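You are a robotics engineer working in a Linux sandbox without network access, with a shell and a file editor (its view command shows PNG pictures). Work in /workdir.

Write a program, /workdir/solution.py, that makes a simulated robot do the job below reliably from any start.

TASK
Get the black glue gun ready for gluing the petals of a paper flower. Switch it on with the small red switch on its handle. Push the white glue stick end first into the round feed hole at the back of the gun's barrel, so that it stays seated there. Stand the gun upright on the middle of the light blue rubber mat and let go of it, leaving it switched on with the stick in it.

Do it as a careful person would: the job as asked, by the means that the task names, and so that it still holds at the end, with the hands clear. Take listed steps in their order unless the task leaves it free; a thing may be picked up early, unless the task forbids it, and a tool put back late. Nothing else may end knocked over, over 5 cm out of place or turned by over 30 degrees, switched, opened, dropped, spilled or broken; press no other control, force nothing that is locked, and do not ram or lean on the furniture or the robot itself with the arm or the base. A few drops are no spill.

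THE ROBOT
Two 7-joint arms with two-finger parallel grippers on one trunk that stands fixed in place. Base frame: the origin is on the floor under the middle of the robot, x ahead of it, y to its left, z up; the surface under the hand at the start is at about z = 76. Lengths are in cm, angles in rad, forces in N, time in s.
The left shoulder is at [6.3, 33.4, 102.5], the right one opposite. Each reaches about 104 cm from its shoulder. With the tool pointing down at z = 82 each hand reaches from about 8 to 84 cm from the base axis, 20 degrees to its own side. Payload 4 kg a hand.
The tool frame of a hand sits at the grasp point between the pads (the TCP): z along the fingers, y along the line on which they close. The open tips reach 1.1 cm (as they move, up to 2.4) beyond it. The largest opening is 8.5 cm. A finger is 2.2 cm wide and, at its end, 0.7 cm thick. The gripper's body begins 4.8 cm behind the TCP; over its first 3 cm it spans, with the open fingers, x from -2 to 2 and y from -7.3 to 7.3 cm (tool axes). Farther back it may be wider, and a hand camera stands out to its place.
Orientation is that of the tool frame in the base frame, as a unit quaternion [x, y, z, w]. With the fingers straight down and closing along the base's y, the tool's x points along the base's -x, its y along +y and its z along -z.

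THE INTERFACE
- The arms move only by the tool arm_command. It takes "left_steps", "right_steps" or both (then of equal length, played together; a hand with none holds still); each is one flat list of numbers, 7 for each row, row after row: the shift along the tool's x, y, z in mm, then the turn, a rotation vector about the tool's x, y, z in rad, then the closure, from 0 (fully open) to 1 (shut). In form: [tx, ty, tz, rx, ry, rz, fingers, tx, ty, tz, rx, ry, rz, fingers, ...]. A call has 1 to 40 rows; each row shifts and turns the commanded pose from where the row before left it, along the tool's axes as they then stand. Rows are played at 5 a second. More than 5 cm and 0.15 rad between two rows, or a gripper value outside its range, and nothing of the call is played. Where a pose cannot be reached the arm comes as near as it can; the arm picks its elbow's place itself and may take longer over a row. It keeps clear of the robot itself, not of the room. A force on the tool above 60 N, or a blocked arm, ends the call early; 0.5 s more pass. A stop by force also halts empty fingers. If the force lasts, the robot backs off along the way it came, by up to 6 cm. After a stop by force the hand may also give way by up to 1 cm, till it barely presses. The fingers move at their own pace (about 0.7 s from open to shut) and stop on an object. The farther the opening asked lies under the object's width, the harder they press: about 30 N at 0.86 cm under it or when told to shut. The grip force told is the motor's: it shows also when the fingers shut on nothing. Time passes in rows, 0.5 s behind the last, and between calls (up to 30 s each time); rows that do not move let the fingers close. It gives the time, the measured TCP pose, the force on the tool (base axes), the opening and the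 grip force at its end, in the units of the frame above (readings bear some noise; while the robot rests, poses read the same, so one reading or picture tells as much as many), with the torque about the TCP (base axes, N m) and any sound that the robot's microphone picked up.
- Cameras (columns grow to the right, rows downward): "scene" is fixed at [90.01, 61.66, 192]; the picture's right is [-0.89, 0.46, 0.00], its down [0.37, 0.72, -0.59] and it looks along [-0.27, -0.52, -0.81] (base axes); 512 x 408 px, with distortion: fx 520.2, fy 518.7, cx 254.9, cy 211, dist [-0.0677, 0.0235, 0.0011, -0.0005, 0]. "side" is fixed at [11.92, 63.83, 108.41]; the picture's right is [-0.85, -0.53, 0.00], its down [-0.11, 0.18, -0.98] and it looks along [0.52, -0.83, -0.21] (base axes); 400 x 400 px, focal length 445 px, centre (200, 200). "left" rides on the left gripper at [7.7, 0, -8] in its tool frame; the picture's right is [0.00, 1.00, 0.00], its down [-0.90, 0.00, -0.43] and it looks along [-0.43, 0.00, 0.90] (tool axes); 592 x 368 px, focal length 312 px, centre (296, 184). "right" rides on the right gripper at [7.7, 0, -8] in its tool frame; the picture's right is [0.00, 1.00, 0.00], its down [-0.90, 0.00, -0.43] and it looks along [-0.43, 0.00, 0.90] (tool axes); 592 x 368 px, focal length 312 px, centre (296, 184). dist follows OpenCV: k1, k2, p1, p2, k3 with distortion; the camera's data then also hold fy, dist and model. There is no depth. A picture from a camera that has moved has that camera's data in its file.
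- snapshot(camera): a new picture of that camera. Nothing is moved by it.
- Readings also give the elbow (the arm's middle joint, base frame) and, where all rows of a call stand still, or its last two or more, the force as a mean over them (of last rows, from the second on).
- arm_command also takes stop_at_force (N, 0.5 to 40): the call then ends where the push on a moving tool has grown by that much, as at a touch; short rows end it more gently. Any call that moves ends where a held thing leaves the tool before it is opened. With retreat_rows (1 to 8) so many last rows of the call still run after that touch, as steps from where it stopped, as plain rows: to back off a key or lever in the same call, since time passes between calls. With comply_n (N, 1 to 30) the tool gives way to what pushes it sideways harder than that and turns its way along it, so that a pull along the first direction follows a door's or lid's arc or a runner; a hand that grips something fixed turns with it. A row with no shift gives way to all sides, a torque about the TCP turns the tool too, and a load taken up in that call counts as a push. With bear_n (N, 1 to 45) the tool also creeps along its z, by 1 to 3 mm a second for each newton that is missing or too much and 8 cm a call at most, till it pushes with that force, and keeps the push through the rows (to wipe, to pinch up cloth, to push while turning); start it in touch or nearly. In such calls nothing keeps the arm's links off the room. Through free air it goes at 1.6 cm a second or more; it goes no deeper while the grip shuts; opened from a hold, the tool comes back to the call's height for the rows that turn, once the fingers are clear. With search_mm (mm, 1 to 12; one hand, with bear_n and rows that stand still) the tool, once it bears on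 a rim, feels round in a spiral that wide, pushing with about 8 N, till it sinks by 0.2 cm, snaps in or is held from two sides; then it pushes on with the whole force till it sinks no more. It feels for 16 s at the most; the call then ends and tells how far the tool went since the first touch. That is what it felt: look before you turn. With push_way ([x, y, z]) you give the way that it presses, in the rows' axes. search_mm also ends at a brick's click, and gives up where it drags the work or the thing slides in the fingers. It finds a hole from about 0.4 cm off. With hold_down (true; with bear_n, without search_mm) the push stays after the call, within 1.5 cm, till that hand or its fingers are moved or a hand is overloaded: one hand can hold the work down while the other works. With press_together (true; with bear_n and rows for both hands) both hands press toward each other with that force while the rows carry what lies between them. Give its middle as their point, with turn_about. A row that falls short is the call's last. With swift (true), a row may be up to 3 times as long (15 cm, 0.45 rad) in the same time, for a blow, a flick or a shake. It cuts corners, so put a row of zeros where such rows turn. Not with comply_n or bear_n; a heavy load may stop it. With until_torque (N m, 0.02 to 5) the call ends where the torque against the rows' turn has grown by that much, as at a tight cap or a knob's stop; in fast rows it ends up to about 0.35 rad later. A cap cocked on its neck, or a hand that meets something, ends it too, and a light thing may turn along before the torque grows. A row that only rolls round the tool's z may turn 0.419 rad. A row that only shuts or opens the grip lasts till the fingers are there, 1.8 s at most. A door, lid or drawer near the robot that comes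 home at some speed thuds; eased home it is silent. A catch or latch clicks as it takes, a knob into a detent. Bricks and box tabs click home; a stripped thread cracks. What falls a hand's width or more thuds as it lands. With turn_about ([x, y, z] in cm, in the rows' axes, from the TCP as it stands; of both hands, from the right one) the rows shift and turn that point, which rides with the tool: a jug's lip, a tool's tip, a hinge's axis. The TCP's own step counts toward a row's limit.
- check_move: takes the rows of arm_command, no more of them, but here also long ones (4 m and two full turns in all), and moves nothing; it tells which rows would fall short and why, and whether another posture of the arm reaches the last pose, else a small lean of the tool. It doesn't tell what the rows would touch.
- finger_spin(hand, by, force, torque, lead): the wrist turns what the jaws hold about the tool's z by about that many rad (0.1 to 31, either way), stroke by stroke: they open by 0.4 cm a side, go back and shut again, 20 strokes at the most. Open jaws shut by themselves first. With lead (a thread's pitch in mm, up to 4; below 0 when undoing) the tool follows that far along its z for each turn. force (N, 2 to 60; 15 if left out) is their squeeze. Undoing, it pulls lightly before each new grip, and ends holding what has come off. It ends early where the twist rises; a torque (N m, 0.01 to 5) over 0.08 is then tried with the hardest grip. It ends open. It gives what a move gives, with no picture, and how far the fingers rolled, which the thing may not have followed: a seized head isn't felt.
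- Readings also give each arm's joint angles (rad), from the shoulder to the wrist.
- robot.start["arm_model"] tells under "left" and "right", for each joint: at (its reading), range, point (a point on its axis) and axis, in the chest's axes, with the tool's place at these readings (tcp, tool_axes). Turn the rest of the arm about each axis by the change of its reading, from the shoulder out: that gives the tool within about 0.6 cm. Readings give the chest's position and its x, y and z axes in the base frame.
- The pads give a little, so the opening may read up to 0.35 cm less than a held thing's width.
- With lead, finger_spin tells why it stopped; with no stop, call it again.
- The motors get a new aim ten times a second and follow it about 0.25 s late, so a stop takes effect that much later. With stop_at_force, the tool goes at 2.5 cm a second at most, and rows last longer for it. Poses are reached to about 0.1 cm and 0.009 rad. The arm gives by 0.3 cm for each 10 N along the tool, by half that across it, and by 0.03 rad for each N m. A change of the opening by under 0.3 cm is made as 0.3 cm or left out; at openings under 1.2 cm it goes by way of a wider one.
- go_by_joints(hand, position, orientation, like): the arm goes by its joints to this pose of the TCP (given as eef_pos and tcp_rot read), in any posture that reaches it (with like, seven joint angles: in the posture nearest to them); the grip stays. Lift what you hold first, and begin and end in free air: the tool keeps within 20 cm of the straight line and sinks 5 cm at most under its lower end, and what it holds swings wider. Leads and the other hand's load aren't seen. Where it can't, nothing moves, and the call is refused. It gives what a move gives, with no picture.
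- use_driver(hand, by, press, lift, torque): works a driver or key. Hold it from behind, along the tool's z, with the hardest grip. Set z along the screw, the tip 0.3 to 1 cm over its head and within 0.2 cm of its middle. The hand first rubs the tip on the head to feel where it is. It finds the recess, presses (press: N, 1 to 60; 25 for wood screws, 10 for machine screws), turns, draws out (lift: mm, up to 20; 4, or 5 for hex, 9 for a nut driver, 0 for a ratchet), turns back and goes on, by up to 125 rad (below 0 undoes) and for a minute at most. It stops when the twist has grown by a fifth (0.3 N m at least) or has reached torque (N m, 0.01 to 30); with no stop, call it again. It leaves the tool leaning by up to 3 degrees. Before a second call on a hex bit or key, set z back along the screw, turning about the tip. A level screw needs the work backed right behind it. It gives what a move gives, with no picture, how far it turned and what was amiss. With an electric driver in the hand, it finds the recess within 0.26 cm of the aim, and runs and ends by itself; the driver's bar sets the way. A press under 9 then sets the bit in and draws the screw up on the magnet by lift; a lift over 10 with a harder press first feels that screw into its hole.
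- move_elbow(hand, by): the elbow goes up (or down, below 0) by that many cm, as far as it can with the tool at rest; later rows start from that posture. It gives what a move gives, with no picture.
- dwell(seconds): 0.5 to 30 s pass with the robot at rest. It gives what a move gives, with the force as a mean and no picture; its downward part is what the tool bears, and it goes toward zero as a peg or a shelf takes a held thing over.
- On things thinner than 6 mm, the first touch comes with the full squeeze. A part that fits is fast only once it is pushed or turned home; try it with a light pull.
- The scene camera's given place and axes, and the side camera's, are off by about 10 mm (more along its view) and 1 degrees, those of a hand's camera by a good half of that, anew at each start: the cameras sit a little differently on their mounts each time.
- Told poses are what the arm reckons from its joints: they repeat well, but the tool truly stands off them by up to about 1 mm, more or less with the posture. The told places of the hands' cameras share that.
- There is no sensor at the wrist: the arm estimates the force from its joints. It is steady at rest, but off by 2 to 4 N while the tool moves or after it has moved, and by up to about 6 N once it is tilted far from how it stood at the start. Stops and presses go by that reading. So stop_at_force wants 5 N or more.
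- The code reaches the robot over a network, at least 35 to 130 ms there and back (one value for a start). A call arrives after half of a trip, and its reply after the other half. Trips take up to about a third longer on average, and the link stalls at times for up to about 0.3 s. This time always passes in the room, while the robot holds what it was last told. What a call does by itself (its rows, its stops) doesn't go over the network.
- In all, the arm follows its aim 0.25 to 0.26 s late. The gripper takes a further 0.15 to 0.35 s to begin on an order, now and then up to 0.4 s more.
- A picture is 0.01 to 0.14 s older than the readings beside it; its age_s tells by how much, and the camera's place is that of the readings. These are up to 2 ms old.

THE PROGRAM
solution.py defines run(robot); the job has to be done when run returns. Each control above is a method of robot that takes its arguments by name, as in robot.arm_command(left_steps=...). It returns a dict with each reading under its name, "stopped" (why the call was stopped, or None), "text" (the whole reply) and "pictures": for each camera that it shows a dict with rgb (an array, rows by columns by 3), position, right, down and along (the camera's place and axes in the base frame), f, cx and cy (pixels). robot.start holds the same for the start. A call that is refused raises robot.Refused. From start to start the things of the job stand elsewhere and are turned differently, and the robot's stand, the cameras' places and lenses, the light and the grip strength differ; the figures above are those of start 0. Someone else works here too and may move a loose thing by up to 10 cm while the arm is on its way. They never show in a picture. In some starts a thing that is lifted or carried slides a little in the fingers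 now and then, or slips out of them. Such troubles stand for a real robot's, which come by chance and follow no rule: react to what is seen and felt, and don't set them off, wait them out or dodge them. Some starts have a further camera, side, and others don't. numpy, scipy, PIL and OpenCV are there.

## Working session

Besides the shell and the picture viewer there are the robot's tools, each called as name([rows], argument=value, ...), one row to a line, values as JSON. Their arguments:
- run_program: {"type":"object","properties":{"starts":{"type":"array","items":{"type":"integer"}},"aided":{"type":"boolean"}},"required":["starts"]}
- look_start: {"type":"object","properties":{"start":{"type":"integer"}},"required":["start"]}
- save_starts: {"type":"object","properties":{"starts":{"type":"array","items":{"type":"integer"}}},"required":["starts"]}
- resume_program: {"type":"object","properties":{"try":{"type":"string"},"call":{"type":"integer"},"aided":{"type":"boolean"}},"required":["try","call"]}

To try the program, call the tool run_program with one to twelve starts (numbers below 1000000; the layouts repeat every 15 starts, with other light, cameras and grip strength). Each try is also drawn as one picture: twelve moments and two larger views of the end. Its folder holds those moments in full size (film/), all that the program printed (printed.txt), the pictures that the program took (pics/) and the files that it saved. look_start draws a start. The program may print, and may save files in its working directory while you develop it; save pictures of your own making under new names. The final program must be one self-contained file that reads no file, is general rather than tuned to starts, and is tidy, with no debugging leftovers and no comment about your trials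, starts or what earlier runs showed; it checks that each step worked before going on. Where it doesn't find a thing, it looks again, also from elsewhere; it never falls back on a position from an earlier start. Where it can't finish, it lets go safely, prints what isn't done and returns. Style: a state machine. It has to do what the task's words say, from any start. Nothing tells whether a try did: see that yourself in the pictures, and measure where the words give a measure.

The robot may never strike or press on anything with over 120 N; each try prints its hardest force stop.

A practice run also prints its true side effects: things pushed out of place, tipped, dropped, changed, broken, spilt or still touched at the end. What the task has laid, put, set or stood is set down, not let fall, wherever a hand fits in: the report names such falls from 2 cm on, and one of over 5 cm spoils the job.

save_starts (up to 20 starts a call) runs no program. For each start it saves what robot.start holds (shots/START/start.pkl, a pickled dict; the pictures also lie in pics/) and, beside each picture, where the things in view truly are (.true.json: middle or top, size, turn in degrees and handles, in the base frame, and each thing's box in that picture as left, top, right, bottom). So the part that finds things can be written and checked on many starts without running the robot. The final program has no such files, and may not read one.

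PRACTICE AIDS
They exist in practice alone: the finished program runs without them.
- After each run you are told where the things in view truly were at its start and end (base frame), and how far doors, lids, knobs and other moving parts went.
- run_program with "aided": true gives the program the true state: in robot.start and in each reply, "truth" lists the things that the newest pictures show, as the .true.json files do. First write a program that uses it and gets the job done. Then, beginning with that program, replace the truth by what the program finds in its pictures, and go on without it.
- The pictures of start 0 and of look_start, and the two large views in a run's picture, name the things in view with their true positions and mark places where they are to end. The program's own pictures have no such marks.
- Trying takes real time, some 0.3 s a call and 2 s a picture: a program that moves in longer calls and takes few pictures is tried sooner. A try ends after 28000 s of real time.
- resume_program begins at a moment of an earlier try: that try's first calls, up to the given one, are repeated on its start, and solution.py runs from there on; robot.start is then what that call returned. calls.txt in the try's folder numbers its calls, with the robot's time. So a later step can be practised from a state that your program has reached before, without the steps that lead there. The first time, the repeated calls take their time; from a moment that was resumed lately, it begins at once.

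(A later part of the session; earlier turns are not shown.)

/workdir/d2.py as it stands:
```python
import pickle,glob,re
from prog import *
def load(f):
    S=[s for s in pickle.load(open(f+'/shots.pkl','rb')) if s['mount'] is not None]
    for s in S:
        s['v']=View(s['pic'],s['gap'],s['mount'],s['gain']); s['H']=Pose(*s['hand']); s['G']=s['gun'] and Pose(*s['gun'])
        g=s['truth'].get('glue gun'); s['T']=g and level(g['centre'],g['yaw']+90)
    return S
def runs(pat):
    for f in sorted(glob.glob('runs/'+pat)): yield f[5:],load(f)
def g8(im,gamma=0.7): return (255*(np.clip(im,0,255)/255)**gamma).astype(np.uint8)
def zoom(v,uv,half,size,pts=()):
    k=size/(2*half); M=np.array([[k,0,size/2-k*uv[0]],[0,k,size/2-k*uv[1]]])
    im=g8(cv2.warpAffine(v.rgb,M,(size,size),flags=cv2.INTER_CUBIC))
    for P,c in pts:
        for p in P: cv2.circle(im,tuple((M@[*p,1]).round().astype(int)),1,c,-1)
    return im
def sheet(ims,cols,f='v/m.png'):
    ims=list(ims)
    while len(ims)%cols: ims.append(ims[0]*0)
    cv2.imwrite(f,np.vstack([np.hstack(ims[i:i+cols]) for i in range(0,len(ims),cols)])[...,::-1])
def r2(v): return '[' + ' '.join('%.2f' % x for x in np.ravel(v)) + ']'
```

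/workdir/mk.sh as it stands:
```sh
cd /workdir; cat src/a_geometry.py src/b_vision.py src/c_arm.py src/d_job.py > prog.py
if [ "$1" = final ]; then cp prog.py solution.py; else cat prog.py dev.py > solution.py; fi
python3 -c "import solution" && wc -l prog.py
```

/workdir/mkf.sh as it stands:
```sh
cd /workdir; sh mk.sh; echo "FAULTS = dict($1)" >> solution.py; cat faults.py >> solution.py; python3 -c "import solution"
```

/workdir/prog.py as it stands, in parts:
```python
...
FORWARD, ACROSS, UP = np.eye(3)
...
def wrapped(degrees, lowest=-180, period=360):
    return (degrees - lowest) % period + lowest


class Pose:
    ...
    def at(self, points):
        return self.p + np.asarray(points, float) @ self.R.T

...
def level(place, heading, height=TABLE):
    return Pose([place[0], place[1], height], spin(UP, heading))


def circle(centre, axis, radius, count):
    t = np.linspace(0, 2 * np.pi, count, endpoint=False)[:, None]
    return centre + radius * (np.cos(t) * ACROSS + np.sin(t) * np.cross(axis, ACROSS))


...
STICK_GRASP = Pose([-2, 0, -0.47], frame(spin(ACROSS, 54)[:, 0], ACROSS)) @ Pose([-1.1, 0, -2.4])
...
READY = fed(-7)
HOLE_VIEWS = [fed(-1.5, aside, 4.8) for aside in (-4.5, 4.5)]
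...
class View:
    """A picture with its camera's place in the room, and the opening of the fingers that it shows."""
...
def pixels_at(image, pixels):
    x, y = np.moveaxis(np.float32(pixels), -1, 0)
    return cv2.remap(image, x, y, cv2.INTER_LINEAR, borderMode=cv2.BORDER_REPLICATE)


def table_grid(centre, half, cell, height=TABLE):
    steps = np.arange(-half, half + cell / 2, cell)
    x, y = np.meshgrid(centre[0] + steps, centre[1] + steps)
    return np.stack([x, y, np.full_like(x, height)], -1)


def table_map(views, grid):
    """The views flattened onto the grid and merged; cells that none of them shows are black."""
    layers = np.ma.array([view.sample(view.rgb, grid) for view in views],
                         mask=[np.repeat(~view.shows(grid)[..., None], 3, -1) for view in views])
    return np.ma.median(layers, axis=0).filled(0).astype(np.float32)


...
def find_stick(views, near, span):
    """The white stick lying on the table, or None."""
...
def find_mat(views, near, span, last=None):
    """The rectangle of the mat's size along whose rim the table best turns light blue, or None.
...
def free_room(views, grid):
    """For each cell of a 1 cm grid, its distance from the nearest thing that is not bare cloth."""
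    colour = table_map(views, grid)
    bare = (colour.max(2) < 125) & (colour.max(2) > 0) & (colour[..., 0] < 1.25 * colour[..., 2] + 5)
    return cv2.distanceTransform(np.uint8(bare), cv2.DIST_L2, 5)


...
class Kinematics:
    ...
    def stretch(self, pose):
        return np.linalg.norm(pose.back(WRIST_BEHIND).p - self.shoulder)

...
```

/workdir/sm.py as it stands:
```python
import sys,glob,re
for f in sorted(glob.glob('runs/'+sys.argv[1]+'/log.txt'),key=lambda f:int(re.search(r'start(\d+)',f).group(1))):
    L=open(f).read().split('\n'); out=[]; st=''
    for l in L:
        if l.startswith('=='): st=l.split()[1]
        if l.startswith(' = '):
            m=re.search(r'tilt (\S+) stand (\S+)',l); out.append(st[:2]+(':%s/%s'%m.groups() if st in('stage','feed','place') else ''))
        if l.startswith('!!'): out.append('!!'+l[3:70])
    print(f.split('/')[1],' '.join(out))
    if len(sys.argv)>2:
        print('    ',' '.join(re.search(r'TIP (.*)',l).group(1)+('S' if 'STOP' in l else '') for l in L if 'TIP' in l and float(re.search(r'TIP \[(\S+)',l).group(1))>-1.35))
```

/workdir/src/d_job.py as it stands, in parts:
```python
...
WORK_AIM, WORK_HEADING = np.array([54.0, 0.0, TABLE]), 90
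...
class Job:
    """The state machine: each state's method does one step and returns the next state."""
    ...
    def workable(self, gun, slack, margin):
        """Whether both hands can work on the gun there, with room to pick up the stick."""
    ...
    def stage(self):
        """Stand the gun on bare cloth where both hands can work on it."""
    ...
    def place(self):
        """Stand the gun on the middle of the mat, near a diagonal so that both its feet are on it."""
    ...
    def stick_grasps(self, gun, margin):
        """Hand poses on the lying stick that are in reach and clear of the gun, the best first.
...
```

```bash
cd /workdir && ls runs | tail -45 | tr '\n' ' '; for f in runs/02[3-6]_start64 runs/02[3-6]_start65; do echo $f; grep -A400 "== stage" $f/log.txt | grep "= cpu" | head -3 | cut -c1-160; done
cat > t5.py <<'E'
from d2 import *
st=pickle.load(open('shots/0/start.pkl','rb'))
class R: start=st
for f in ['runs/018_start109','runs/018_start110']:
    S=load(f); j=Job(R)
    last={s['cam']:s for s in S}
    V=[View(s['pic'],s['gap'],last[s['cam']]['mount'],last[s['cam']]['gain']) for s in S if s['state']=='survey'][:12]
    j.room=free_room(V,j.grid); j.stick=find_stick(V,(65,0),36); s=[s for s in S if s['state']=='stage'][0]; j.gun=s['G']
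    print(f, j.stick.p, j.stick.heading, j.gun.p)
    print('    ',' '.join('%5d'%(54+x) for x in range(-14,13,2)))
    for y in range(-16,9,2):
        row=[]
        for x in range(-14,13,2):
            p=level(WORK_AIM+[x,y,0],90)
            fp=p.at(np.linspace(-11*FORWARD,11*FORWARD,12))-j.grid[0,0]
            room=pixels_at(j.room,fp[None,:,:2]).min()
            ready,*looking=(j.right.model.stretch(p@k@STICK_GRASP) for k in (READY,*HOLE_VIEWS))
            row.append('%4.1f%s'%(room,'*' if j.workable(p,1,3) else ('s' if not j.stick_grasps(p,3) else 'r')))
        print('%4d'%y,' '.join(row))
E
python3 t5.py
```

```text
018_start100 018_start101 018_start102 018_start103 018_start104 018_start105 018_start106 018_start107 018_start108 018_start109 018_start110 018_start111 019_start102 020_start105 021_start102 022_start102 022_start103 022_start105 022_start107 022_start108 022_start109 023_start46 023_start47 023_start48 023_start51 023_start52 023_start55 023_start56 023_start59 024_start48 024_start55 024_start60 024_start64 024_start65 024_start68 025_start64 025_start65 025_start66 025_start68 025_start72 025_start74 026_start62 026_start69 026_start72 026_start74 runs/024_start64
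 = cpu 0.1 gun ('[58.45 -14.11]', 41) err [0.40 -0.06 0.00] [0.00 0.00 4.31] tilt 1 stand 6.2 on False loaded False stick [60.10 2.10 90.00] mat [61.20 17.40 60
 = cpu 0.0 gun ('[58.45 -14.11]', 41) err [0.38 0.08 0.00] [0.00 0.00 4.31] tilt 1 stand 10.3 on False loaded False stick [60.10 2.10 90.00] mat [61.20 17.40 60
 = cpu 0.9 gun ('[58.21 -14.25]', 38) err [0.09 0.11 0.00] [0.00 0.00 1.00] tilt 1 stand 10.3 on False loaded False stick [60.10 2.10 90.00] mat [61.20 17.40 60
runs/025_start64
 = cpu 0.2 gun ('[58.60 -14.03]', 42) err [0.34 -0.05 0.00] [0.00 0.00 4.64] tilt 1 stand 6.0 on False loaded False stick [60.00 2.05 90.00] mat [61.20 17.20 60
 = cpu 0.0 gun ('[58.60 -14.03]', 42) err [0.42 -0.11 0.00] [0.00 0.00 4.64] tilt 1 stand 9.5 on False loaded False stick [60.00 2.05 90.00] mat [61.20 17.20 60
 = cpu 1.2 gun ('[58.33 -14.01]', 39) err [0.21 0.07 0.00] [0.00 0.00 1.65] tilt 1 stand 9.5 on False loaded False stick [60.00 2.05 90.00] mat [61.20 17.20 60.
runs/024_start65
 = cpu 1.1 gun ('[75.38 -22.55]', -42) err [0.23 0.00 0.00] [0.00 0.00 -1.37] tilt 1 stand 0.8 on False loaded False stick [55.05 -12.90 90.00] mat [49.60 15.20
 = cpu 0.0 gun ('[75.38 -22.55]', -42) err [0.23 0.00 0.00] [0.00 0.00 -0.37] tilt 1 stand 0.8 on False loaded False stick [55.05 -12.90 90.00] mat [49.60 15.20
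 = cpu 1.3 gun ('[75.26 -22.32]', -43) err [-0.01 0.10 0.00] [0.00 0.00 -0.53] tilt 1 stand 0.5 on False loaded False stick [55.05 -12.90 90.00] mat [49.60 15.2
runs/025_start65
 = cpu 1.2 gun ('[65.99 -11.95]', 90) err [-0.16 0.11 0.00] [0.00 0.00 2.38] tilt 1 stand 0.8 on False loaded False stick [55.00 -12.85 90.00] mat [49.60 15.20 
 = cpu 1.6 gun ('[66.11 -11.66]', 89) err [0.14 -0.01 0.00] [0.00 0.00 0.91] tilt 1 stand 1.5 on False loaded False stick [55.00 -12.85 90.00] mat [49.60 15.20 
 = cpu 0.1 gun ('[63.02 -11.16]', 89) err [0.53 3.10 0.00] [0.00 0.00 1.20] tilt 1 stand 1.5 on False loaded False stick [55.00 -12.85 90.00] mat [49.60 15.20 1
runs/018_start109 [60.05000019  2.         76.55      ] 90.0 [ 64.15819251 -12.93422266  76.        ]
        40    42    44    46    48    50    52    54    56    58    60    62    64    66
 -16  0.0*  0.0*  0.0*  2.0*  4.0*  6.0*  8.0s  6.4s  4.4s  2.8s  2.0s  2.8s  4.4s  6.4s
 -14  0.0*  0.0*  0.0*  2.0*  4.0*  5.8s  7.6s  6.0s  4.0s  2.0s  0.0s  2.0s  4.0s  6.0s
 -12  0.0*  0.0*  0.0*  1.4*  3.2*  5.2s  7.2s  6.0s  4.0s  2.0s  0.0s  2.0s  4.0s  6.0s
 -10  0.0*  0.0*  0.0*  1.0*  3.0*  5.0s  7.0s  6.0s  4.0s  2.0s  0.0s  2.0s  4.0s  5.8s
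  -8  0.0*  0.0*  0.0*  1.0*  3.0*  5.0s  7.0s  6.0s  4.0s  2.0s  0.0s  1.4s  3.2s  5.2s
  -6  0.0*  0.0*  0.0*  1.0*  3.0*  5.0s  7.0s  6.0s  4.0s  2.0s  0.0s  1.0s  3.0s  5.0s
  -4  0.0*  0.0*  0.0*  1.0*  3.0*  5.0s  7.0s  6.0s  4.0s  2.0s  0.0s  1.0s  3.0s  4.2s
  -2  0.0*  0.0*  0.0*  1.0*  3.0*  5.0s  5.8s  5.0s  4.0s  2.0s  0.0s  1.0s  1.4s  3.2s
   0  0.0*  0.0*  0.0*  1.0*  3.0*  5.0s  4.2s  3.2s  2.2s  1.4s  0.0s  0.0s  1.0s  2.2s
   2  0.0*  0.0*  0.0*  1.0*  3.0*  5.0s  3.2s  1.4s  1.0s  0.0s  0.0s  0.0s  0.0s  1.4s
   4  0.0*  0.0*  0.0*  1.0*  3.0*  5.0s  3.0s  1.0s  0.0s  0.0s  0.0s  0.0s  0.0s  1.0s
   6  0.0*  0.0*  0.0*  1.0*  3.0*  5.0*  3.0s  1.0s  0.0s  0.0s  0.0s  0.0s  0.0s  0.0s
   8  0.0*  0.0*  0.0*  1.0*  3.0*  5.0*  3.0*  1.0s  0.0s  0.0s  0.0s  0.0s  0.0s  0.0s
runs/018_start110 [ 55.         -12.94999981  76.55      ] -90.0 [ 75.27694732 -22.67607249  76.        ]
        40    42    44    46    48    50    52    54    56    58    60    62    64    66
 -16  0.0*  0.0*  0.0s  2.0s  4.0s  5.0s  3.0s  1.0s  1.0s  3.0s  5.0s  7.0s  7.2s  5.6s
 -14  0.0*  0.0*  0.0s  2.0s  4.0s  5.0s  3.0s  1.0s  1.0s  3.0s  5.0s  7.0s  8.4s  7.2s
 -12  0.0*  0.0*  0.0*  1.4s  3.2s  5.0s  3.0s  1.0s  1.0s  3.0s  5.0s  7.0s  7.2s  6.4r
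 -10  0.0*  0.0*  0.0*  1.0s  3.0s  5.0s  3.0s  1.0s  1.0s  3.0s  5.0s  7.0s  5.6s  4.4r
  -8  0.0*  0.0*  0.0*  1.0*  3.0s  5.0s  3.0s  1.0s  1.0s  3.0s  5.0s  6.4s  4.4*  2.8r
  -6  0.0*  0.0*  0.0*  1.0*  3.0s  3.0s  3.0s  1.0s  1.0s  3.0s  5.0s  5.4s  3.6r  2.0r
  -4  0.0*  0.0*  0.0*  1.0*  1.4*  1.0s  2.0s  1.0s  1.0s  3.0s  5.0s  5.0*  3.0r  1.0r
  -2  0.0*  0.0*  0.0*  1.0*  0.0*  0.0*  0.0s  1.0s  1.0s  3.0s  5.0*  5.0r  3.0r  1.0r
   0  0.0*  0.0*  0.0*  1.0*  0.0*  0.0*  0.0*  0.0*  1.0*  2.2*  3.6r  5.0r  3.0r  1.0r
   2  0.0*  0.0*  0.0*  0.0*  0.0*  0.0*  0.0*  0.0*  0.0*  1.0*  3.0r  5.0r  3.0r  1.0r
   4  0.0*  0.0*  0.0*  0.0*  0.0*  0.0*  0.0*  0.0*  0.0*  1.0r  3.0r  5.0r  3.0r  1.0r
   6  0.0*  0.0*  0.0*  0.0*  0.0*  0.0*  0.0*  0.0*  0.0r  1.0r  3.0r  5.0r  3.0r  1.0r
   8  0.0*  0.0*  0.0*  0.0*  0.0*  0.0*  0.0*  0.0*  0.0r  1.0r  3.0r  5.0r  3.0r  1.0r
```

```bash
cd /workdir && grep "= cpu" runs/025_start64/log.txt | cut -c1-60 | uniq | tail -22; sh mkf.sh "partly=1,blind=.4,drop_place=.5"
```

```text
 = cpu 0.6 gun ('[50.34 -15.87]', 87) err [0.13 0.07 0.00] [
 = cpu 0.0 gun ('[50.34 -15.87]', 87) err [0.13 0.07 0.00] [
 = cpu 1.4 gun ('[50.46 -15.82]', 87) err [0.18 -0.04 0.00] 
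 = cpu 0.2 gun ('[50.46 -15.82]', 87) err [0.18 -0.04 0.00] 
 = cpu 1.0 gun ('[66.10 -16.03]', 90) err [-0.18 -0.33 0.00]
 = cpu 1.2 gun ('[65.88 -15.62]', 82) err [0.20 -0.05 0.00] 
 = cpu 0.8 gun ('[65.88 -15.62]', 82) err [0.20 -0.05 0.00] 
 = cpu 0.2 gun ('[65.88 -15.62]', 82) err [0.21 -0.15 0.00] 
 = cpu 0.5 gun ('[65.72 -15.82]', 82) err [-0.02 -0.03 0.34]
 = cpu 1.5 gun ('[65.80 -15.44]', 81) err [0.37 -0.04 0.00] 
 = cpu 0.7 gun ('[65.80 -15.44]', 81) err [0.37 -0.04 0.00] 
 = cpu 1.0 gun ('[55.59 12.99]', 112) err [0.48 0.15 -0.00] 
 = cpu 1.5 gun ('[55.92 12.87]', 112) err [0.25 -0.11 -0.00]
 = cpu 0.6 gun ('[60.98 16.35]', 117) err [1.68 -6.09 -0.00]
 = cpu 0.0 gun ('[60.98 16.35]', 117) err [1.68 -6.09 -0.00]
 = cpu 1.1 gun ('[56.01 12.94]', 111) err [0.28 -0.22 -0.00]
 = cpu 1.5 gun ('[55.96 12.89]', 111) err [0.25 -0.16 -0.00]
 = cpu 0.9 gun ('[55.96 12.89]', 111) err [0.25 -0.16 -0.00]
 = cpu 0.9 gun ('[61.28 17.44]', 100) err [0.21 -0.21 -0.00]
 = cpu 1.6 gun ('[61.17 17.49]', 99) err [0.28 -0.12 -0.00] 
 = cpu 0.9 gun ('[61.17 17.49]', 99) err [0.28 -0.12 -0.00] 
 = cpu 0.0 gun ('[61.17 17.49]', 99) err [0.28 -0.12 -0.00] 
1209 prog.py
```

run_program(starts=[62,64,65,74], aided=true)

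```text
start 62: the program ran to its end; ended at 426 s after 206 calls; force stops 0; side effects: none; picture: runs/027_start62/film.png
truly, at the start (base frame, cm): glue gun switch middle [73.3, -9.3, 79.7], turned to -12.0 degrees (shut -12.0, open 12.0); hot glue stick middle [75.0, 2.0, 76.5], turned 0.0 degrees; glue gun's feed hole top [80.1, -9.8, 84.8], turned -80.0 degrees; glue gun middle [77.5, -10.2, 82.1], turned -80.0 degrees; silicone drip mat middle [71.5, 15.1, 76.1], turned 100.0 degrees
truly, at the end (base frame, cm): glue gun switch middle [73.9, 11.3, 79.8], turned to 12.0 degrees (shut -12.0, open 12.0); hot glue stick middle [72.4, 14.3, 88.1], turned 59.0 degrees; glue gun's feed hole top [69.1, 16.3, 84.8], turned 57.0 degrees; glue gun middle [71.3, 14.9, 82.1], turned 57.0 degrees; silicone drip mat middle [71.5, 15.1, 76.1], turned 100.0 degrees
truly, parts that move: glue gun switch turns from -12 (shut) to 12 (open) degrees: -12 at the start, -12 to 12 on the way, 12 at the end; glue gun trigger turns from 0 (shut) to 18 (open) degrees: -0 at the start, -0 to -0 on the way, -0 at the end; wire stand turns from 0 (shut) to 95 (open) degrees: 0.8 at the start, -0 to 1.3 on the way, 0.7 at the end; pliers handle turns from 0 (shut) to 24 (open) degrees: 12 at the start, 12 to 12 on the way, 12 at the end
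FAULTS ['partly']
stage: the gun has slid in the fingers
The glue gun is on, loaded and standing on its mat.

start 64: the program ran to its end; ended at 396 s after 191 calls; force stops 0; side effects: none; picture: runs/027_start64/film.png
truly, at the start (base frame, cm): glue gun switch middle [60.0, -11.9, 79.7], turned to -12.0 degrees (shut -12.0, open 12.0); hot glue stick middle [60.0, 2.0, 76.5], turned 0.0 degrees; glue gun's feed hole top [66.8, -12.5, 84.8], turned -82.0 degrees; glue gun middle [64.2, -12.9, 82.1], turned -82.0 degrees; silicone drip mat middle [61.2, 17.2, 76.1], turned -30.0 degrees; glue gun trigger middle [66.0, -12.7, 79.5], turned to -0.0 degrees (shut 0.0, open 18.0); glue gun cord middle [60.1, -36.0, 76.8]; wire stand middle [71.2, -11.9, 76.6], turned to 0.8 degrees (shut 0.0, open 95.0)
truly, at the end (base frame, cm): glue gun switch middle [59.9, 12.9, 79.8], turned to 12.0 degrees (shut -12.0, open 12.0); hot glue stick middle [61.0, 15.8, 88.1], turned 4.0 degrees; glue gun's feed hole top [60.7, 19.7, 84.8], turned 6.0 degrees; glue gun middle [61.0, 17.1, 82.1], turned 6.0 degrees; silicone drip mat middle [61.2, 17.2, 76.1], turned -30.0 degrees; crepe petal middle [56.7, 48.2, 76.1], its own corners [[54.1, 47.0, 76.2], [58.1, 46.1, 76.2], [58.7, 49.7, 76.2], [54.6, 50.2, 76.1]], 100% lying open; crepe petal middle [57.8, 54.2, 76.2], its own corners [[55.8, 52.2, 76.2], [59.8, 52.8, 76.1], [59.1, 56.2, 76.1], [55.2, 55.3, 76.2]], 100% lying open; wire stand middle [60.3, 24.0, 76.6], turned to 0.3 degrees (shut 0.0, open 95.0); crepe petal middle [55.4, 61.2, 76.1], its own corners [[54.1, 58.7, 76.2], [57.7, 60.4, 76.2], [56.1, 63.6, 76.2], [52.6, 61.5, 76.2]], 100% lying open; glue gun trigger middle [60.8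, 18.8, 79.5], turned to -0.0 degrees (shut 0.0, open 18.0); glue gun cord middle [67.8, -30.3, 76.8]; crepe petal middle [67.9, 47.8, 76.2], its own corners [[66.0, 45.7, 76.2], [70.0, 46.5, 76.1], [69.1, 49.9, 76.1], [65.3, 48.7, 76.2]], 100% lying open
truly, parts that move: glue gun switch turns from -12 (shut) to 12 (open) degrees: -12 at the start, -12 to 12 on the way, 12 at the end; glue gun trigger turns from 0 (shut) to 18 (open) degrees: -0 at the start, -0 to -0 on the way, -0 at the end; wire stand turns from 0 (shut) to 95 (open) degrees: 0.8 at the start, 0 to 0.8 on the way, 0.3 at the end; pliers handle turns from 0 (shut) to 24 (open) degrees: 12 at the start, 7.3 to 12 on the way, 7.3 at the end
FAULTS ['partly']
The glue gun is on, loaded and standing on its mat.

start 65: the program ran to its end; ended at 492 s after 237 calls; force stops 0; side effects: magenta flower was pushed out of place; picture: runs/027_start65/film.png
truly, at the start (base frame, cm): hot glue stick middle [55.0, -13.0, 76.5], turned 0.0 degrees; glue gun's feed hole top [77.3, -24.4, 84.8], turned -131.0 degrees; glue gun middle [75.4, -22.7, 82.1], turned -131.0 degrees; silicone drip mat middle [49.6, 14.9, 76.1], turned 35.0 degrees; crepe petal middle [68.7, 8.6, 76.1], its own corners [[67.4, 11.1, 76.2], [66.8, 7.1, 76.2], [70.3, 6.7, 76.2], [70.5, 10.8, 76.2]], 100% lying open; crepe petal middle [51.7, 33.2, 76.1], its own corners [[49.1, 32.0, 76.2], [53.1, 31.1, 76.2], [53.7, 34.7, 76.2], [49.6, 35.2, 76.1]], 100% lying open; bamboo skewer middle [35.0, 35.0, 76.1], turned -90.0 degrees; magenta paper flower middle [85.6, -2.4, 79.3], turned -90.0 degrees; crepe petal middle [62.9, 32.8, 76.2], its own corners [[61.0, 30.7, 76.2], [65.0, 31.5, 76.1], [64.1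, 34.9, 76.1], [60.2, 33.7, 76.2]], 100% lying open; pink paper flower middle [87.5, 3.9, 79.2], turned -90.0 degrees; crepe petal middle [52.8, 39.2, 76.2], its own corners [[50.8, 37.2, 76.2], [54.8, 37.8, 76.1], [54.1, 41.2, 76.1], [50.2, 40.3, 76.2]], 100% lying open
truly, at the end (base frame, cm): glue gun switch middle [47.7, 10.8, 79.8], turned to 12.0 degrees (shut -12.0, open 12.0); hot glue stick middle [50.2, 13.4, 88.1], turned -4.0 degrees; glue gun's feed hole top [50.2, 17.2, 84.9], turned -5.0 degrees; glue gun middle [49.9, 14.7, 82.2], turned -5.0 degrees; silicone drip mat middle [49.6, 14.9, 76.1], turned 35.0 degrees; bamboo skewer middle [35.0, 35.0, 76.1], turned -90.0 degrees; crepe petal middle [50.4, 46.2, 76.1], its own corners [[49.1, 43.7, 76.2], [52.7, 45.4, 76.2], [51.0, 48.6, 76.2], [47.6, 46.5, 76.2]], 100% lying open; crepe petal middle [52.8, 39.2, 76.2], its own corners [[50.8, 37.2, 76.2], [54.8, 37.8, 76.1], [54.1, 41.2, 76.1], [50.2, 40.3, 76.2]], 100% lying open; crepe petal middle [51.7, 33.2, 76.1], its own corners [[49.1, 32.0, 76.2], [53.1, 31.1, 76.2], [53.7, 34.7, 76.2], [49.6, 35.2, 76.1]], 100% lying open; glue gun cord middle [56.7, -38.0, 76.8]; crepe petal middle [54.2, 52.7, 76.1], its own corners [[51.7, 51.4, 76.2], [55.7, 50.8, 76.2], [56.1, 54.2, 76.2], [52.0, 54.5, 76.1]], 100% lying open; wire stand middle [50.3, 21.7, 76.7], turned to 0.3 degrees (shut 0.0, open 95.0); glue gun trigger middle [49.9, 16.4, 79.6], turned to -0.0 degrees (shut 0.0, open 18.0); crepe petal middle [61.3, 45.6, 76.1], its own corners [[59.1, 43.8, 76.2], [63.2, 43.9, 76.2], [62.8, 47.5, 76.2], [58.8, 47.0, 76.1]], 100% lying open; crepe petal middle [62.9, 32.8, 76.2], its own corners [[61.0, 30.7, 76.2], [65.0, 31.5, 76.1], [64.1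, 34.9, 76.1], [60.2, 33.7, 76.2]], 100% lying open; crepe petal middle [64.2, 39.4, 76.1], its own corners [[61.5, 38.6, 76.2], [65.3, 37.2, 76.2], [66.4, 40.6, 76.2], [62.4, 41.6, 76.2]], 100% lying open
truly, parts that move: glue gun trigger turns from 0 (shut) to 18 (open) degrees: -0 at the start, -0 to -0 on the way, -0 at the end; pliers handle turns from 0 (shut) to 24 (open) degrees: 12 at the start, 12 to 12 on the way, 12 at the end; wire stand turns from 0 (shut) to 95 (open) degrees: 0.8 at the start, -0 to 1 on the way, 0.3 at the end; glue gun switch turns from -12 (shut) to 12 (open) degrees: -12 at the start, -12 to 12 on the way, 12 at the end
FAULTS ['blind', 'partly']
The glue gun is on, loaded and standing on its mat.

start 74: the program ran to its end; ended at 456 s after 214 calls; force stops 0; side effects: none; picture: runs/027_start74/film.png
truly, at the start (base frame, cm): glue gun switch middle [83.5, -19.8, 79.7], turned to -12.0 degrees (shut -12.0, open 12.0); hot glue stick middle [75.0, -3.0, 76.5], turned 0.0 degrees; glue gun's feed hole top [76.8, -18.7, 84.8], turned 95.0 degrees; glue gun middle [79.3, -18.5, 82.1], turned 95.0 degrees; silicone drip mat middle [68.2, 23.3, 76.1], turned -1.0 degrees
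truly, at the end (base frame, cm): glue gun switch middle [69.5, 18.6, 79.8], turned to 12.0 degrees (shut -12.0, open 12.0); hot glue stick middle [68.4, 21.4, 88.2], turned 62.0 degrees; glue gun's feed hole top [66.3, 24.7, 85.0], turned 39.0 degrees; glue gun middle [68.1, 22.7, 82.3], turned 39.0 degrees; silicone drip mat middle [68.2, 23.3, 76.1], turned -1.0 degrees; wire stand middle [63.9, 28.3, 76.7], turned to -0.0 degrees (shut 0.0, open 95.0); glue gun trigger middle [67.1, 24.2, 79.7], turned to -0.0 degrees (shut 0.0, open 18.0)
truly, parts that move: glue gun switch turns from -12 (shut) to 12 (open) degrees: -12 at the start, -12 to 12 on the way, 12 at the end; wire stand turns from 0 (shut) to 95 (open) degrees: 0.7 at the start, -0 to 1.2 on the way, -0 at the end; glue gun trigger turns from 0 (shut) to 18 (open) degrees: -0 at the start, -0 to -0 on the way, -0 at the end; pliers handle turns from 0 (shut) to 24 (open) degrees: 12 at the start, 12 to 12 on the way, 12 at the end
FAULTS ['drop_place', 'partly']
place: the gun has slid in the fingers
The glue gun is on, loaded and standing on its mat.
```

```bash
cd /workdir && python3 sm.py '027*' | cut -c1-260; grep -E "^==|= cpu|!!" runs/027_start65/log.txt | cut -c1-130
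```

```text
027_start62 su se in !! stage Setback('the gun has slid in the fingers') st:1/0.6 re in st:1/1.3 in sw in pi ho fe:1/1.0 !! FAULT partly in ho pu in ch pl:0/0.7 in ch re
027_start64 su se in st:1/0.1 in sw in pi ho fe:1/-0.0 !! FAULT partly in ho pu in ch pl:0/0.3 in ch re
027_start65 su se in st:1/0.8 in sw in !! FAULT blind pi st:1/0.9 in st:1/-0.0 in pi ho fe:1/0.5 !! FAULT partly in ho pu in ch pl:3/0.3 in ch re
027_start74 su se in st:1/0.6 in sw in pi ho fe:1/0.4 !! FAULT partly in ho pu in ch !! FAULT drop_place !! place Setback('the gun has slid in the fingers') pl:1/-0.0 re in ch pl:3/-0.0 in ch re
== survey call 0 t 0
 = cpu 16.0 gun None err None tilt 1 stand 0.8 on False loaded False stick [55.05 -12.90 90.00] mat [49.60 15.20 126.00]
== search call 28 t 41
 = cpu 1.1 gun ('[75.21 -22.57]', -41) err [-0.24 -0.03 0.00] [0.00 0.00 -0.41] tilt 1 stand 0.8 on False loaded False stick [55.0
== inspect call 38 t 68
 = cpu 1.1 gun ('[75.30 -22.59]', -42) err [-0.14 0.02 0.00] [0.00 0.00 -0.95] tilt 1 stand 0.8 on False loaded False stick [55.05
== stage call 44 t 75
 = cpu 1.0 gun ('[60.00 -1.90]', 90) err [-0.10 -0.10 0.00] [0.00 0.00 0.02] tilt 1 stand 0.8 on False loaded False stick [55.05 -
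== inspect call 64 t 122
 = cpu 0.9 gun ('[59.88 -1.62]', 91) err [0.18 0.02 0.00] [0.00 0.00 0.65] tilt 1 stand 1.0 on False loaded False stick [55.05 -12
== switch call 70 t 130
 = cpu 0.1 gun ('[59.88 -1.62]', 91) err [0.17 0.23 -0.00] [0.00 0.00 1.65] tilt 1 stand 1.0 on False loaded False stick [55.05 -1
== inspect call 77 t 146
 = cpu 1.2 gun ('[59.97 -1.67]', 90) err [0.13 0.13 -0.00] [0.00 0.00 0.52] tilt 1 stand 0.9 on True loaded False stick [55.05 -12
== pick call 83 t 153
!!  FAULT blind
 = cpu 0.0 gun ('[59.97 -1.67]', 90) err [0.13 0.13 -0.00] [0.00 0.00 0.52] tilt 1 stand 0.9 on True loaded False stick None mat [
== stage call 83 t 153
 = cpu 0.1 gun ('[50.07 -8.02]', 90) err [0.08 -0.17 -0.00] [0.00 0.00 0.61] tilt 1 stand 0.9 on True loaded False stick None mat 
== inspect call 96 t 180
 = cpu 1.8 gun ('[49.79 -7.95]', 90) err [0.15 0.12 -0.00] [0.00 0.00 0.59] tilt 1 stand -0.0 on True loaded False stick [55.05 -1
== stage call 110 t 200
 = cpu 0.1 gun ('[60.01 -2.05]', 90) err [0.14 0.10 0.00] [0.00 0.00 1.77] tilt 1 stand -0.0 on True loaded False stick [55.05 -12
== inspect call 123 t 225
 = cpu 1.0 gun ('[60.17 -1.86]', 89) err [0.34 -0.06 0.00] [0.00 0.00 1.16] tilt 1 stand 0.6 on True loaded False stick [55.05 -12
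== pick call 131 t 237
 = cpu 0.6 gun ('[60.17 -1.86]', 89) err [0.34 -0.06 0.00] [0.00 0.00 1.16] tilt 1 stand 0.6 on True loaded False stick None mat [
== hold call 143 t 268
 = cpu 0.2 gun ('[60.17 -1.86]', 89) err [0.34 -0.06 0.00] [0.00 0.00 1.16] tilt 1 stand 0.5 on True loaded False stick None mat [
== feed call 151 t 293
 = cpu 0.3 gun ('[60.05 -2.17]', 89) err [0.02 0.05 0.47] [0.00 0.00 1.16] tilt 1 stand 0.5 on True loaded False stick None mat [4
== inspect call 172 t 324
!!  FAULT partly
 = cpu 2.1 gun ('[60.09 -1.64]', 88) err [0.56 0.03 0.00] [0.00 0.00 -0.47] tilt 1 stand 0.5 on True loaded False stick None mat [
== hold call 180 t 344
 = cpu 0.1 gun ('[60.09 -1.64]', 88) err [0.56 0.03 0.00] [0.00 0.00 -0.47] tilt 1 stand 0.5 on True loaded False stick None mat [
== push call 188 t 369
 = cpu 0.1 gun ('[60.09 -1.64]', 88) err [0.36 0.03 0.00] [0.00 0.00 -0.47] tilt 1 stand 0.0 on True loaded False stick None mat [
== inspect call 200 t 395
 = cpu 3.3 gun ('[60.13 -1.44]', 87) err [0.56 -0.02 0.00] [0.00 0.00 -0.77] tilt 1 stand 0.0 on True loaded True stick None mat [
== check call 208 t 418
 = cpu 0.6 gun ('[60.13 -1.44]', 87) err [0.56 -0.02 0.00] [0.00 0.00 -0.77] tilt 1 stand 0.0 on True loaded True stick None mat [
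== place call 210 t 424
 = cpu 0.2 gun ('[49.68 15.18]', 86) err [0.46 0.26 0.00] [0.00 0.00 1.20] tilt 3 stand 0.3 on True loaded True stick None mat [49
== inspect call 226 t 462
 = cpu 2.1 gun ('[49.78 15.12]', 85) err [0.41 0.16 0.00] [0.00 0.00 0.38] tilt 3 stand 0.3 on True loaded True stick None mat [49
== check call 234 t 484
 = cpu 0.5 gun ('[49.78 15.12]', 85) err [0.41 0.16 0.00] [0.00 0.00 0.38] tilt 3 stand 0.3 on True loaded True stick None mat [49
== recover call 236 t 488
 = cpu 0.0 gun ('[49.78 15.12]', 85) err [0.41 0.16 0.00] [0.00 0.00 0.38] tilt 3 stand 0.3 on True loaded True stick None mat [49
```

View /workdir/runs/027_start65/film.png

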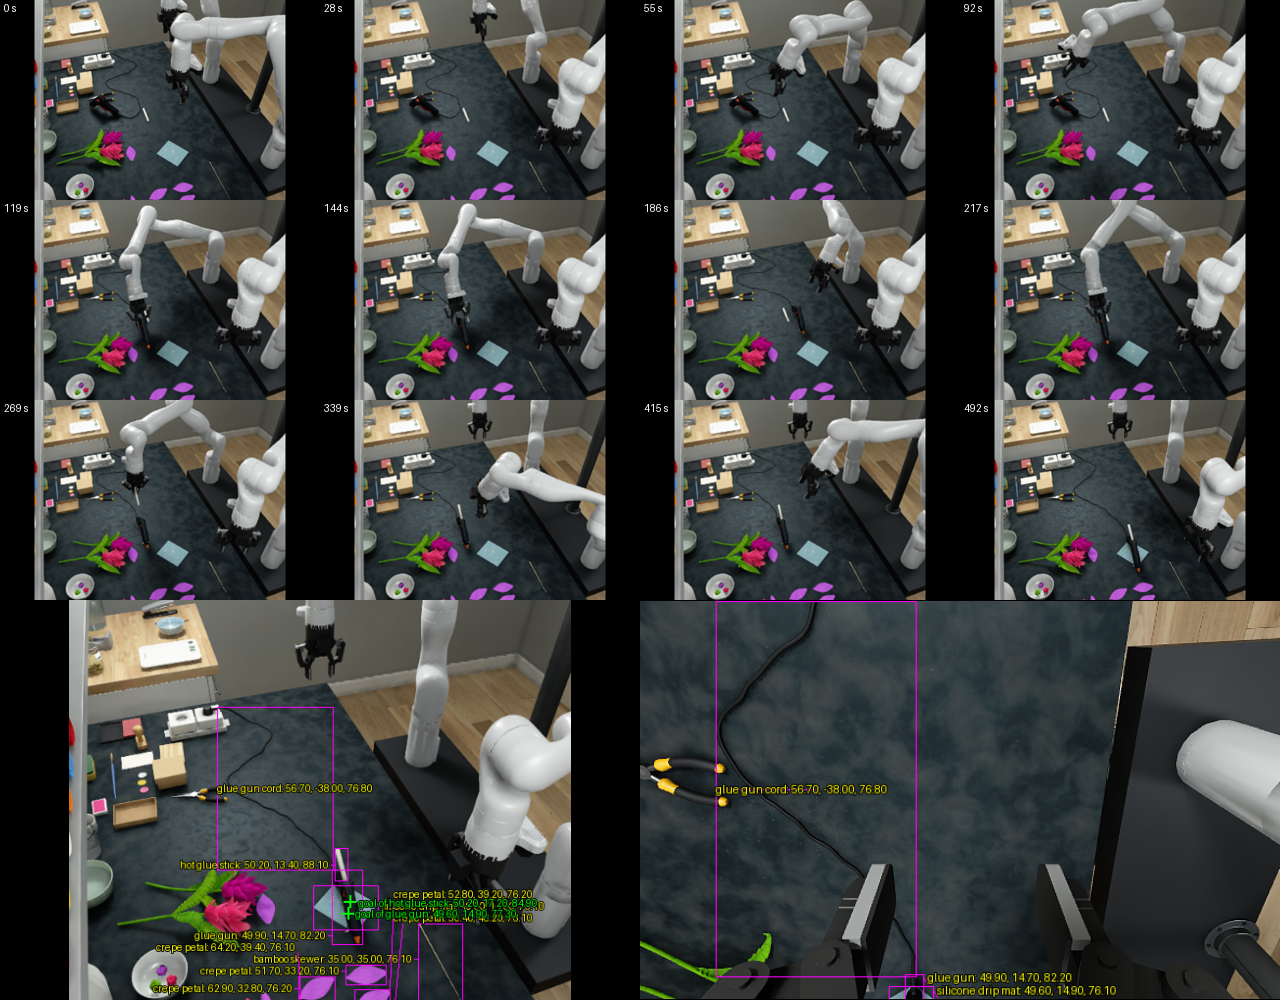

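View /workdir/runs/027_start74/film.png

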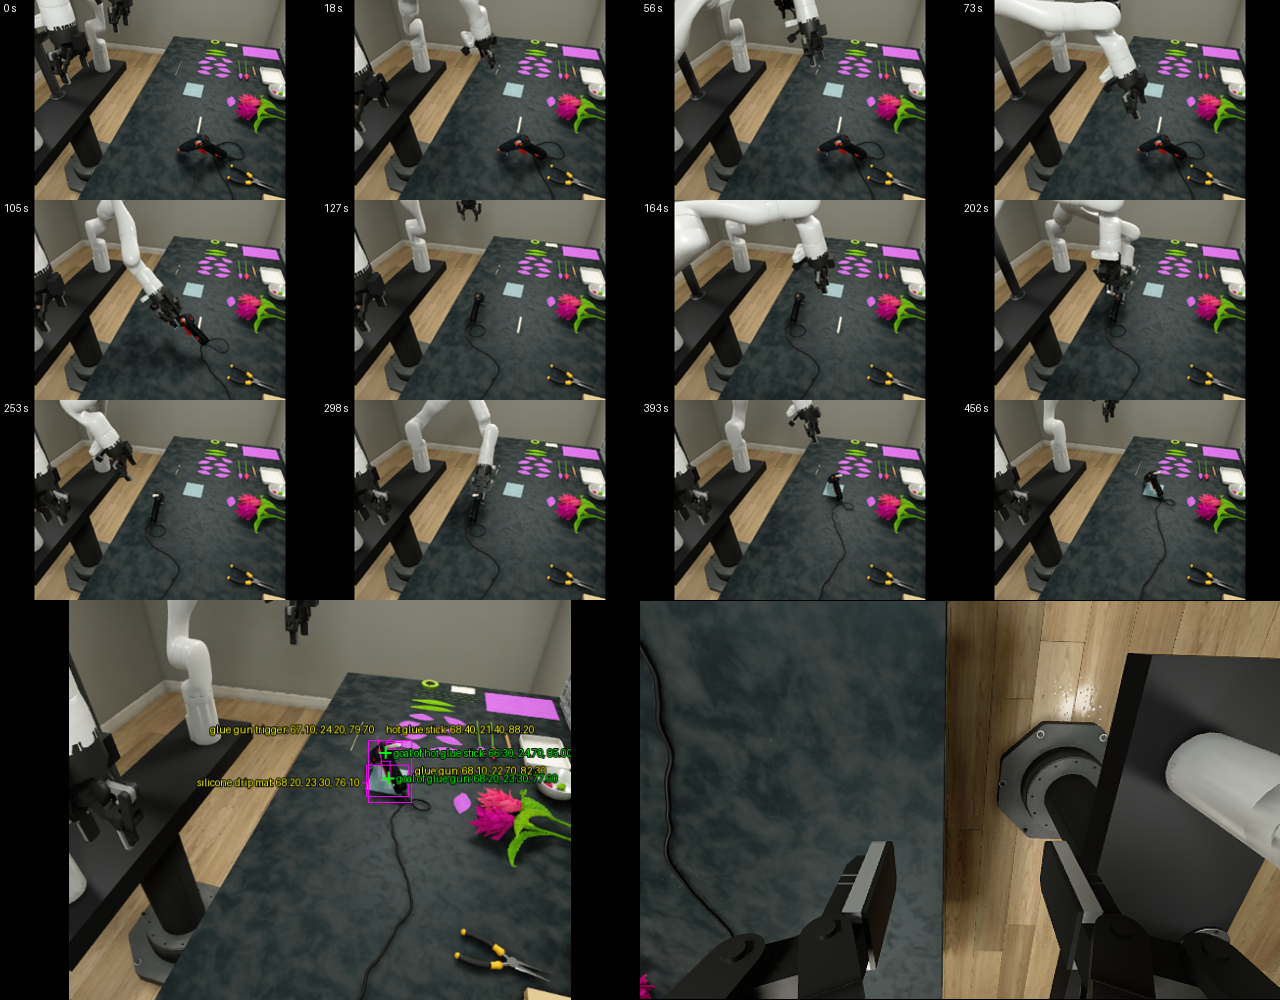

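```bash
cd /workdir && sed -n '/== stage call 44/,/== inspect call 64/p' runs/027_start65/log.txt | cut -c1-150; cat d2.py; for f in runs/018* runs/02[2-7]*; do n=${f##*start}; echo -n "$((n%15)):$f "; done | tr ' ' '\n' | sort -n | awk -F: '!s[$1]++' | tr '\n' ' '
```

```text
== stage call 44 t 75
   #45 78.2 r n1  [69.83 -30.30 97.97] F [-0.8, 1.1, 1.1] gap 6.51 
   #46 79.6 r n3  [69.86 -30.29 107.01] F [-0.5, 1.0, -1.1] gap 6.51 
   #47 92.0 r JOINTS  [70.13 -17.94 107.01] F [-1.3, -0.5, -0.4] gap 6.51 
   #48 94.0 r n7  [70.23 -17.91 90.24] F [1.4, -0.5, -0.1] gap 6.51 
   #49 snap 18 right
  . gun_is_at (np.True_, [('ring', 0.28), ('rocker', 0.13)])
   #50 98.7 r n20 10 [73.86 -21.32 81.60] F [0.4, 1.7, -0.8] gap 6.51 
   #51 100.0 r n1  [73.85 -21.30 81.57] F [-1.1, 1.3, 0.0] gap 2.92 
   #52 101.2 r n3  [73.84 -21.21 85.05] F [-1.5, 0.5, -3.2] gap 2.92 
   #53 102.8 r n5  [71.61 -19.15 85.11] F [-0.5, -0.1, -3.9] gap 2.92 
   #54 104.4 r n5  [69.65 -17.14 85.15] F [0.7, 0.0, -4.2] gap 2.92 
   #55 106.0 r n5  [67.58 -15.20 85.06] F [-0.5, 0.3, -2.9] gap 2.92 
   #56 107.7 r n5  [65.83 -13.08 85.09] F [0.8, 0.1, -2.8] gap 2.92 
   #57 109.3 r n5  [64.26 -11.05 85.05] F [-0.6, -0.1, -3.1] gap 2.92 
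   #58 110.7 r n4  [62.84 -8.70 85.12] F [-0.9, 0.5, -1.9] gap 2.92 
   #59 112.3 r n5  [61.33 -6.55 85.07] F [-0.1, 1.2, -2.9] gap 2.92 
   #60 114.0 r n5  [60.00 -3.85 85.13] F [0.5, 1.0, -1.5] gap 2.92 
   #61 118.5 r n20 5 [59.94 -4.03 81.52] F [-1.6, 2.2, -2.1] gap 2.92 
   #62 119.9 r n1  [59.96 -4.02 81.57] F [-0.3, 0.6, 0.2] gap 3.72 
   #63 121.1 r n1  [59.96 -4.02 81.57] F [-0.3, 0.7, 0.1] gap 6.24 
   #64 122.3 r n3  [59.98 -9.00 90.30] F [0.2, 1.9, 0.2] gap 6.24 
 = cpu 1.0 gun ('[60.00 -1.90]', 90) err [-0.10 -0.10 0.00] [0.00 0.00 0.02] tilt 1 stand 0.8 on False loaded False stick [55.05 -12.90 90.00] mat [49
== inspect call 64 t 122
import pickle,glob,re
from prog import *
def load(f):
    S=[s for s in pickle.load(open(f+'/shots.pkl','rb')) if s['mount'] is not None]
    for s in S:
        s['v']=View(s['pic'],s['gap'],s['mount'],s['gain']); s['H']=Pose(*s['hand']); s['G']=s['gun'] and Pose(*s['gun'])
        g=s['truth'].get('glue gun'); s['T']=g and level(g['centre'],g['yaw']+90)
    return S
def runs(pat):
    for f in sorted(glob.glob('runs/'+pat)): yield f[5:],load(f)
def g8(im,gamma=0.7): return (255*(np.clip(im,0,255)/255)**gamma).astype(np.uint8)
def zoom(v,uv,half,size,pts=()):
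    k=size/(2*half); M=np.array([[k,0,size/2-k*uv[0]],[0,k,size/2-k*uv[1]]])
    im=g8(cv2.warpAffine(v.rgb,M,(size,size),flags=cv2.INTER_CUBIC))
    for P,c in pts:
        for p in P: cv2.circle(im,tuple((M@[*p,1]).round().astype(int)),1,c,-1)
    return im
def sheet(ims,cols,f='v/m.png'):
    ims=list(ims)
    while len(ims)%cols: ims.append(ims[0]*0)
    cv2.imwrite(f,np.vstack([np.hstack(ims[i:i+cols]) for i in range(0,len(ims),cols)])[...,::-1])
def r2(v): return '[' + ' '.join('%.2f' % x for x in np.ravel(v)) + ']'
0:runs/018_start105 1:runs/018_start106 2:runs/018_start107 3:runs/018_start108 4:runs/018_start109 5:runs/018_start110 6:runs/018_start111 7:runs/023_start52 8:runs/024_start68 9:runs/026_start69 10:runs/018_start100 11:runs/018_start101 12:runs/018_start102 13:runs/018_start103 14:runs/018_start104 
```

```bash
cd /workdir && cat > t6.py <<'E'
from d2 import *
import pickle
L={0:'018_start105',1:'018_start106',2:'018_start107',3:'018_start108',4:'018_start109',5:'018_start110',6:'018_start111',7:'023_start52',8:'024_start68',9:'026_start69',10:'018_start100',11:'018_start101',12:'018_start102',13:'018_start103',14:'018_start104'}
st=pickle.load(open('shots/0/start.pkl','rb'))
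class R: start=st
D={}
for k,f in L.items():
    S=load('runs/'+f); last={s['cam']:s for s in S}
    V=[View(s['pic'],s['gap'],last[s['cam']]['mount'],last[s['cam']]['gain']) for s in S if s['state']=='survey'][:12]
    srch=[s['v'] for s in S if s['state']=='search'][:3]
    first=[s for s in S if s['state'] in('stage',)][0]
    g=table_grid((65,0),45,0.25)
    D[k]=dict(f=f,V=[(s['pic'],s['gap'],last[s['cam']]['mount'],last[s['cam']]['gain']) for s in S if s['state']=='survey'][:12],
      stick=find_stick(V,(65,0),36),mat=find_mat(V,(65,0),45),gun=first['G'],map=table_map(V,g),room=free_room(V,table_grid((65,0),45,1)))
pickle.dump(D,open('lay.pkl','wb'))
E
python3 t6.py; cat > t7.py <<'E'
from d2 import *
D=pickle.load(open('lay.pkl','rb'))
st=pickle.load(open('shots/0/start.pkl','rb'))
class R: start=st
ims=[]
def px(p): return tuple(int(v) for v in ((np.array(p[:2])-[20,-45])*4).round())
for k,d in D.items():
    j=Job(R); j.room,j.stick,j.gun,j.mat=d['room'],d['stick'],d['gun'],d['mat']
    got=[]; j.carry=lambda goals,*a: got.append(goals); j.stage(); spot=got[0][0][1]
    j.gun=spot; j.place(); goal=min(got[1],key=lambda g:g[0])[1]
    im=g8(d['map']).copy()
    for a,b,c in ((d['gun'],spot,(255,255,0)),(spot,goal,(0,255,255))):
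        turn=wrapped(b.heading,-120)-wrapped(a.heading,-120)
        for t in np.linspace(0,1,9):
            g=level(a.p+t*(b.p-a.p),a.heading+t*turn)
            cv2.line(im,px(g.at([-8,0,0])),px(g.at([11.2,0,0])),c,1); cv2.circle(im,px(g.at([11.2,0,0])),2,(255,0,0),-1)
    im=np.ascontiguousarray(np.rot90(im[20:340,40:340].transpose(1,0,2),2))
    cv2.putText(im,str(k),(5,20),0,0.7,(255,255,255),2); ims.append(im)
sheet(ims,5)
E
python3 t7.py
```

```text
(no output)
```

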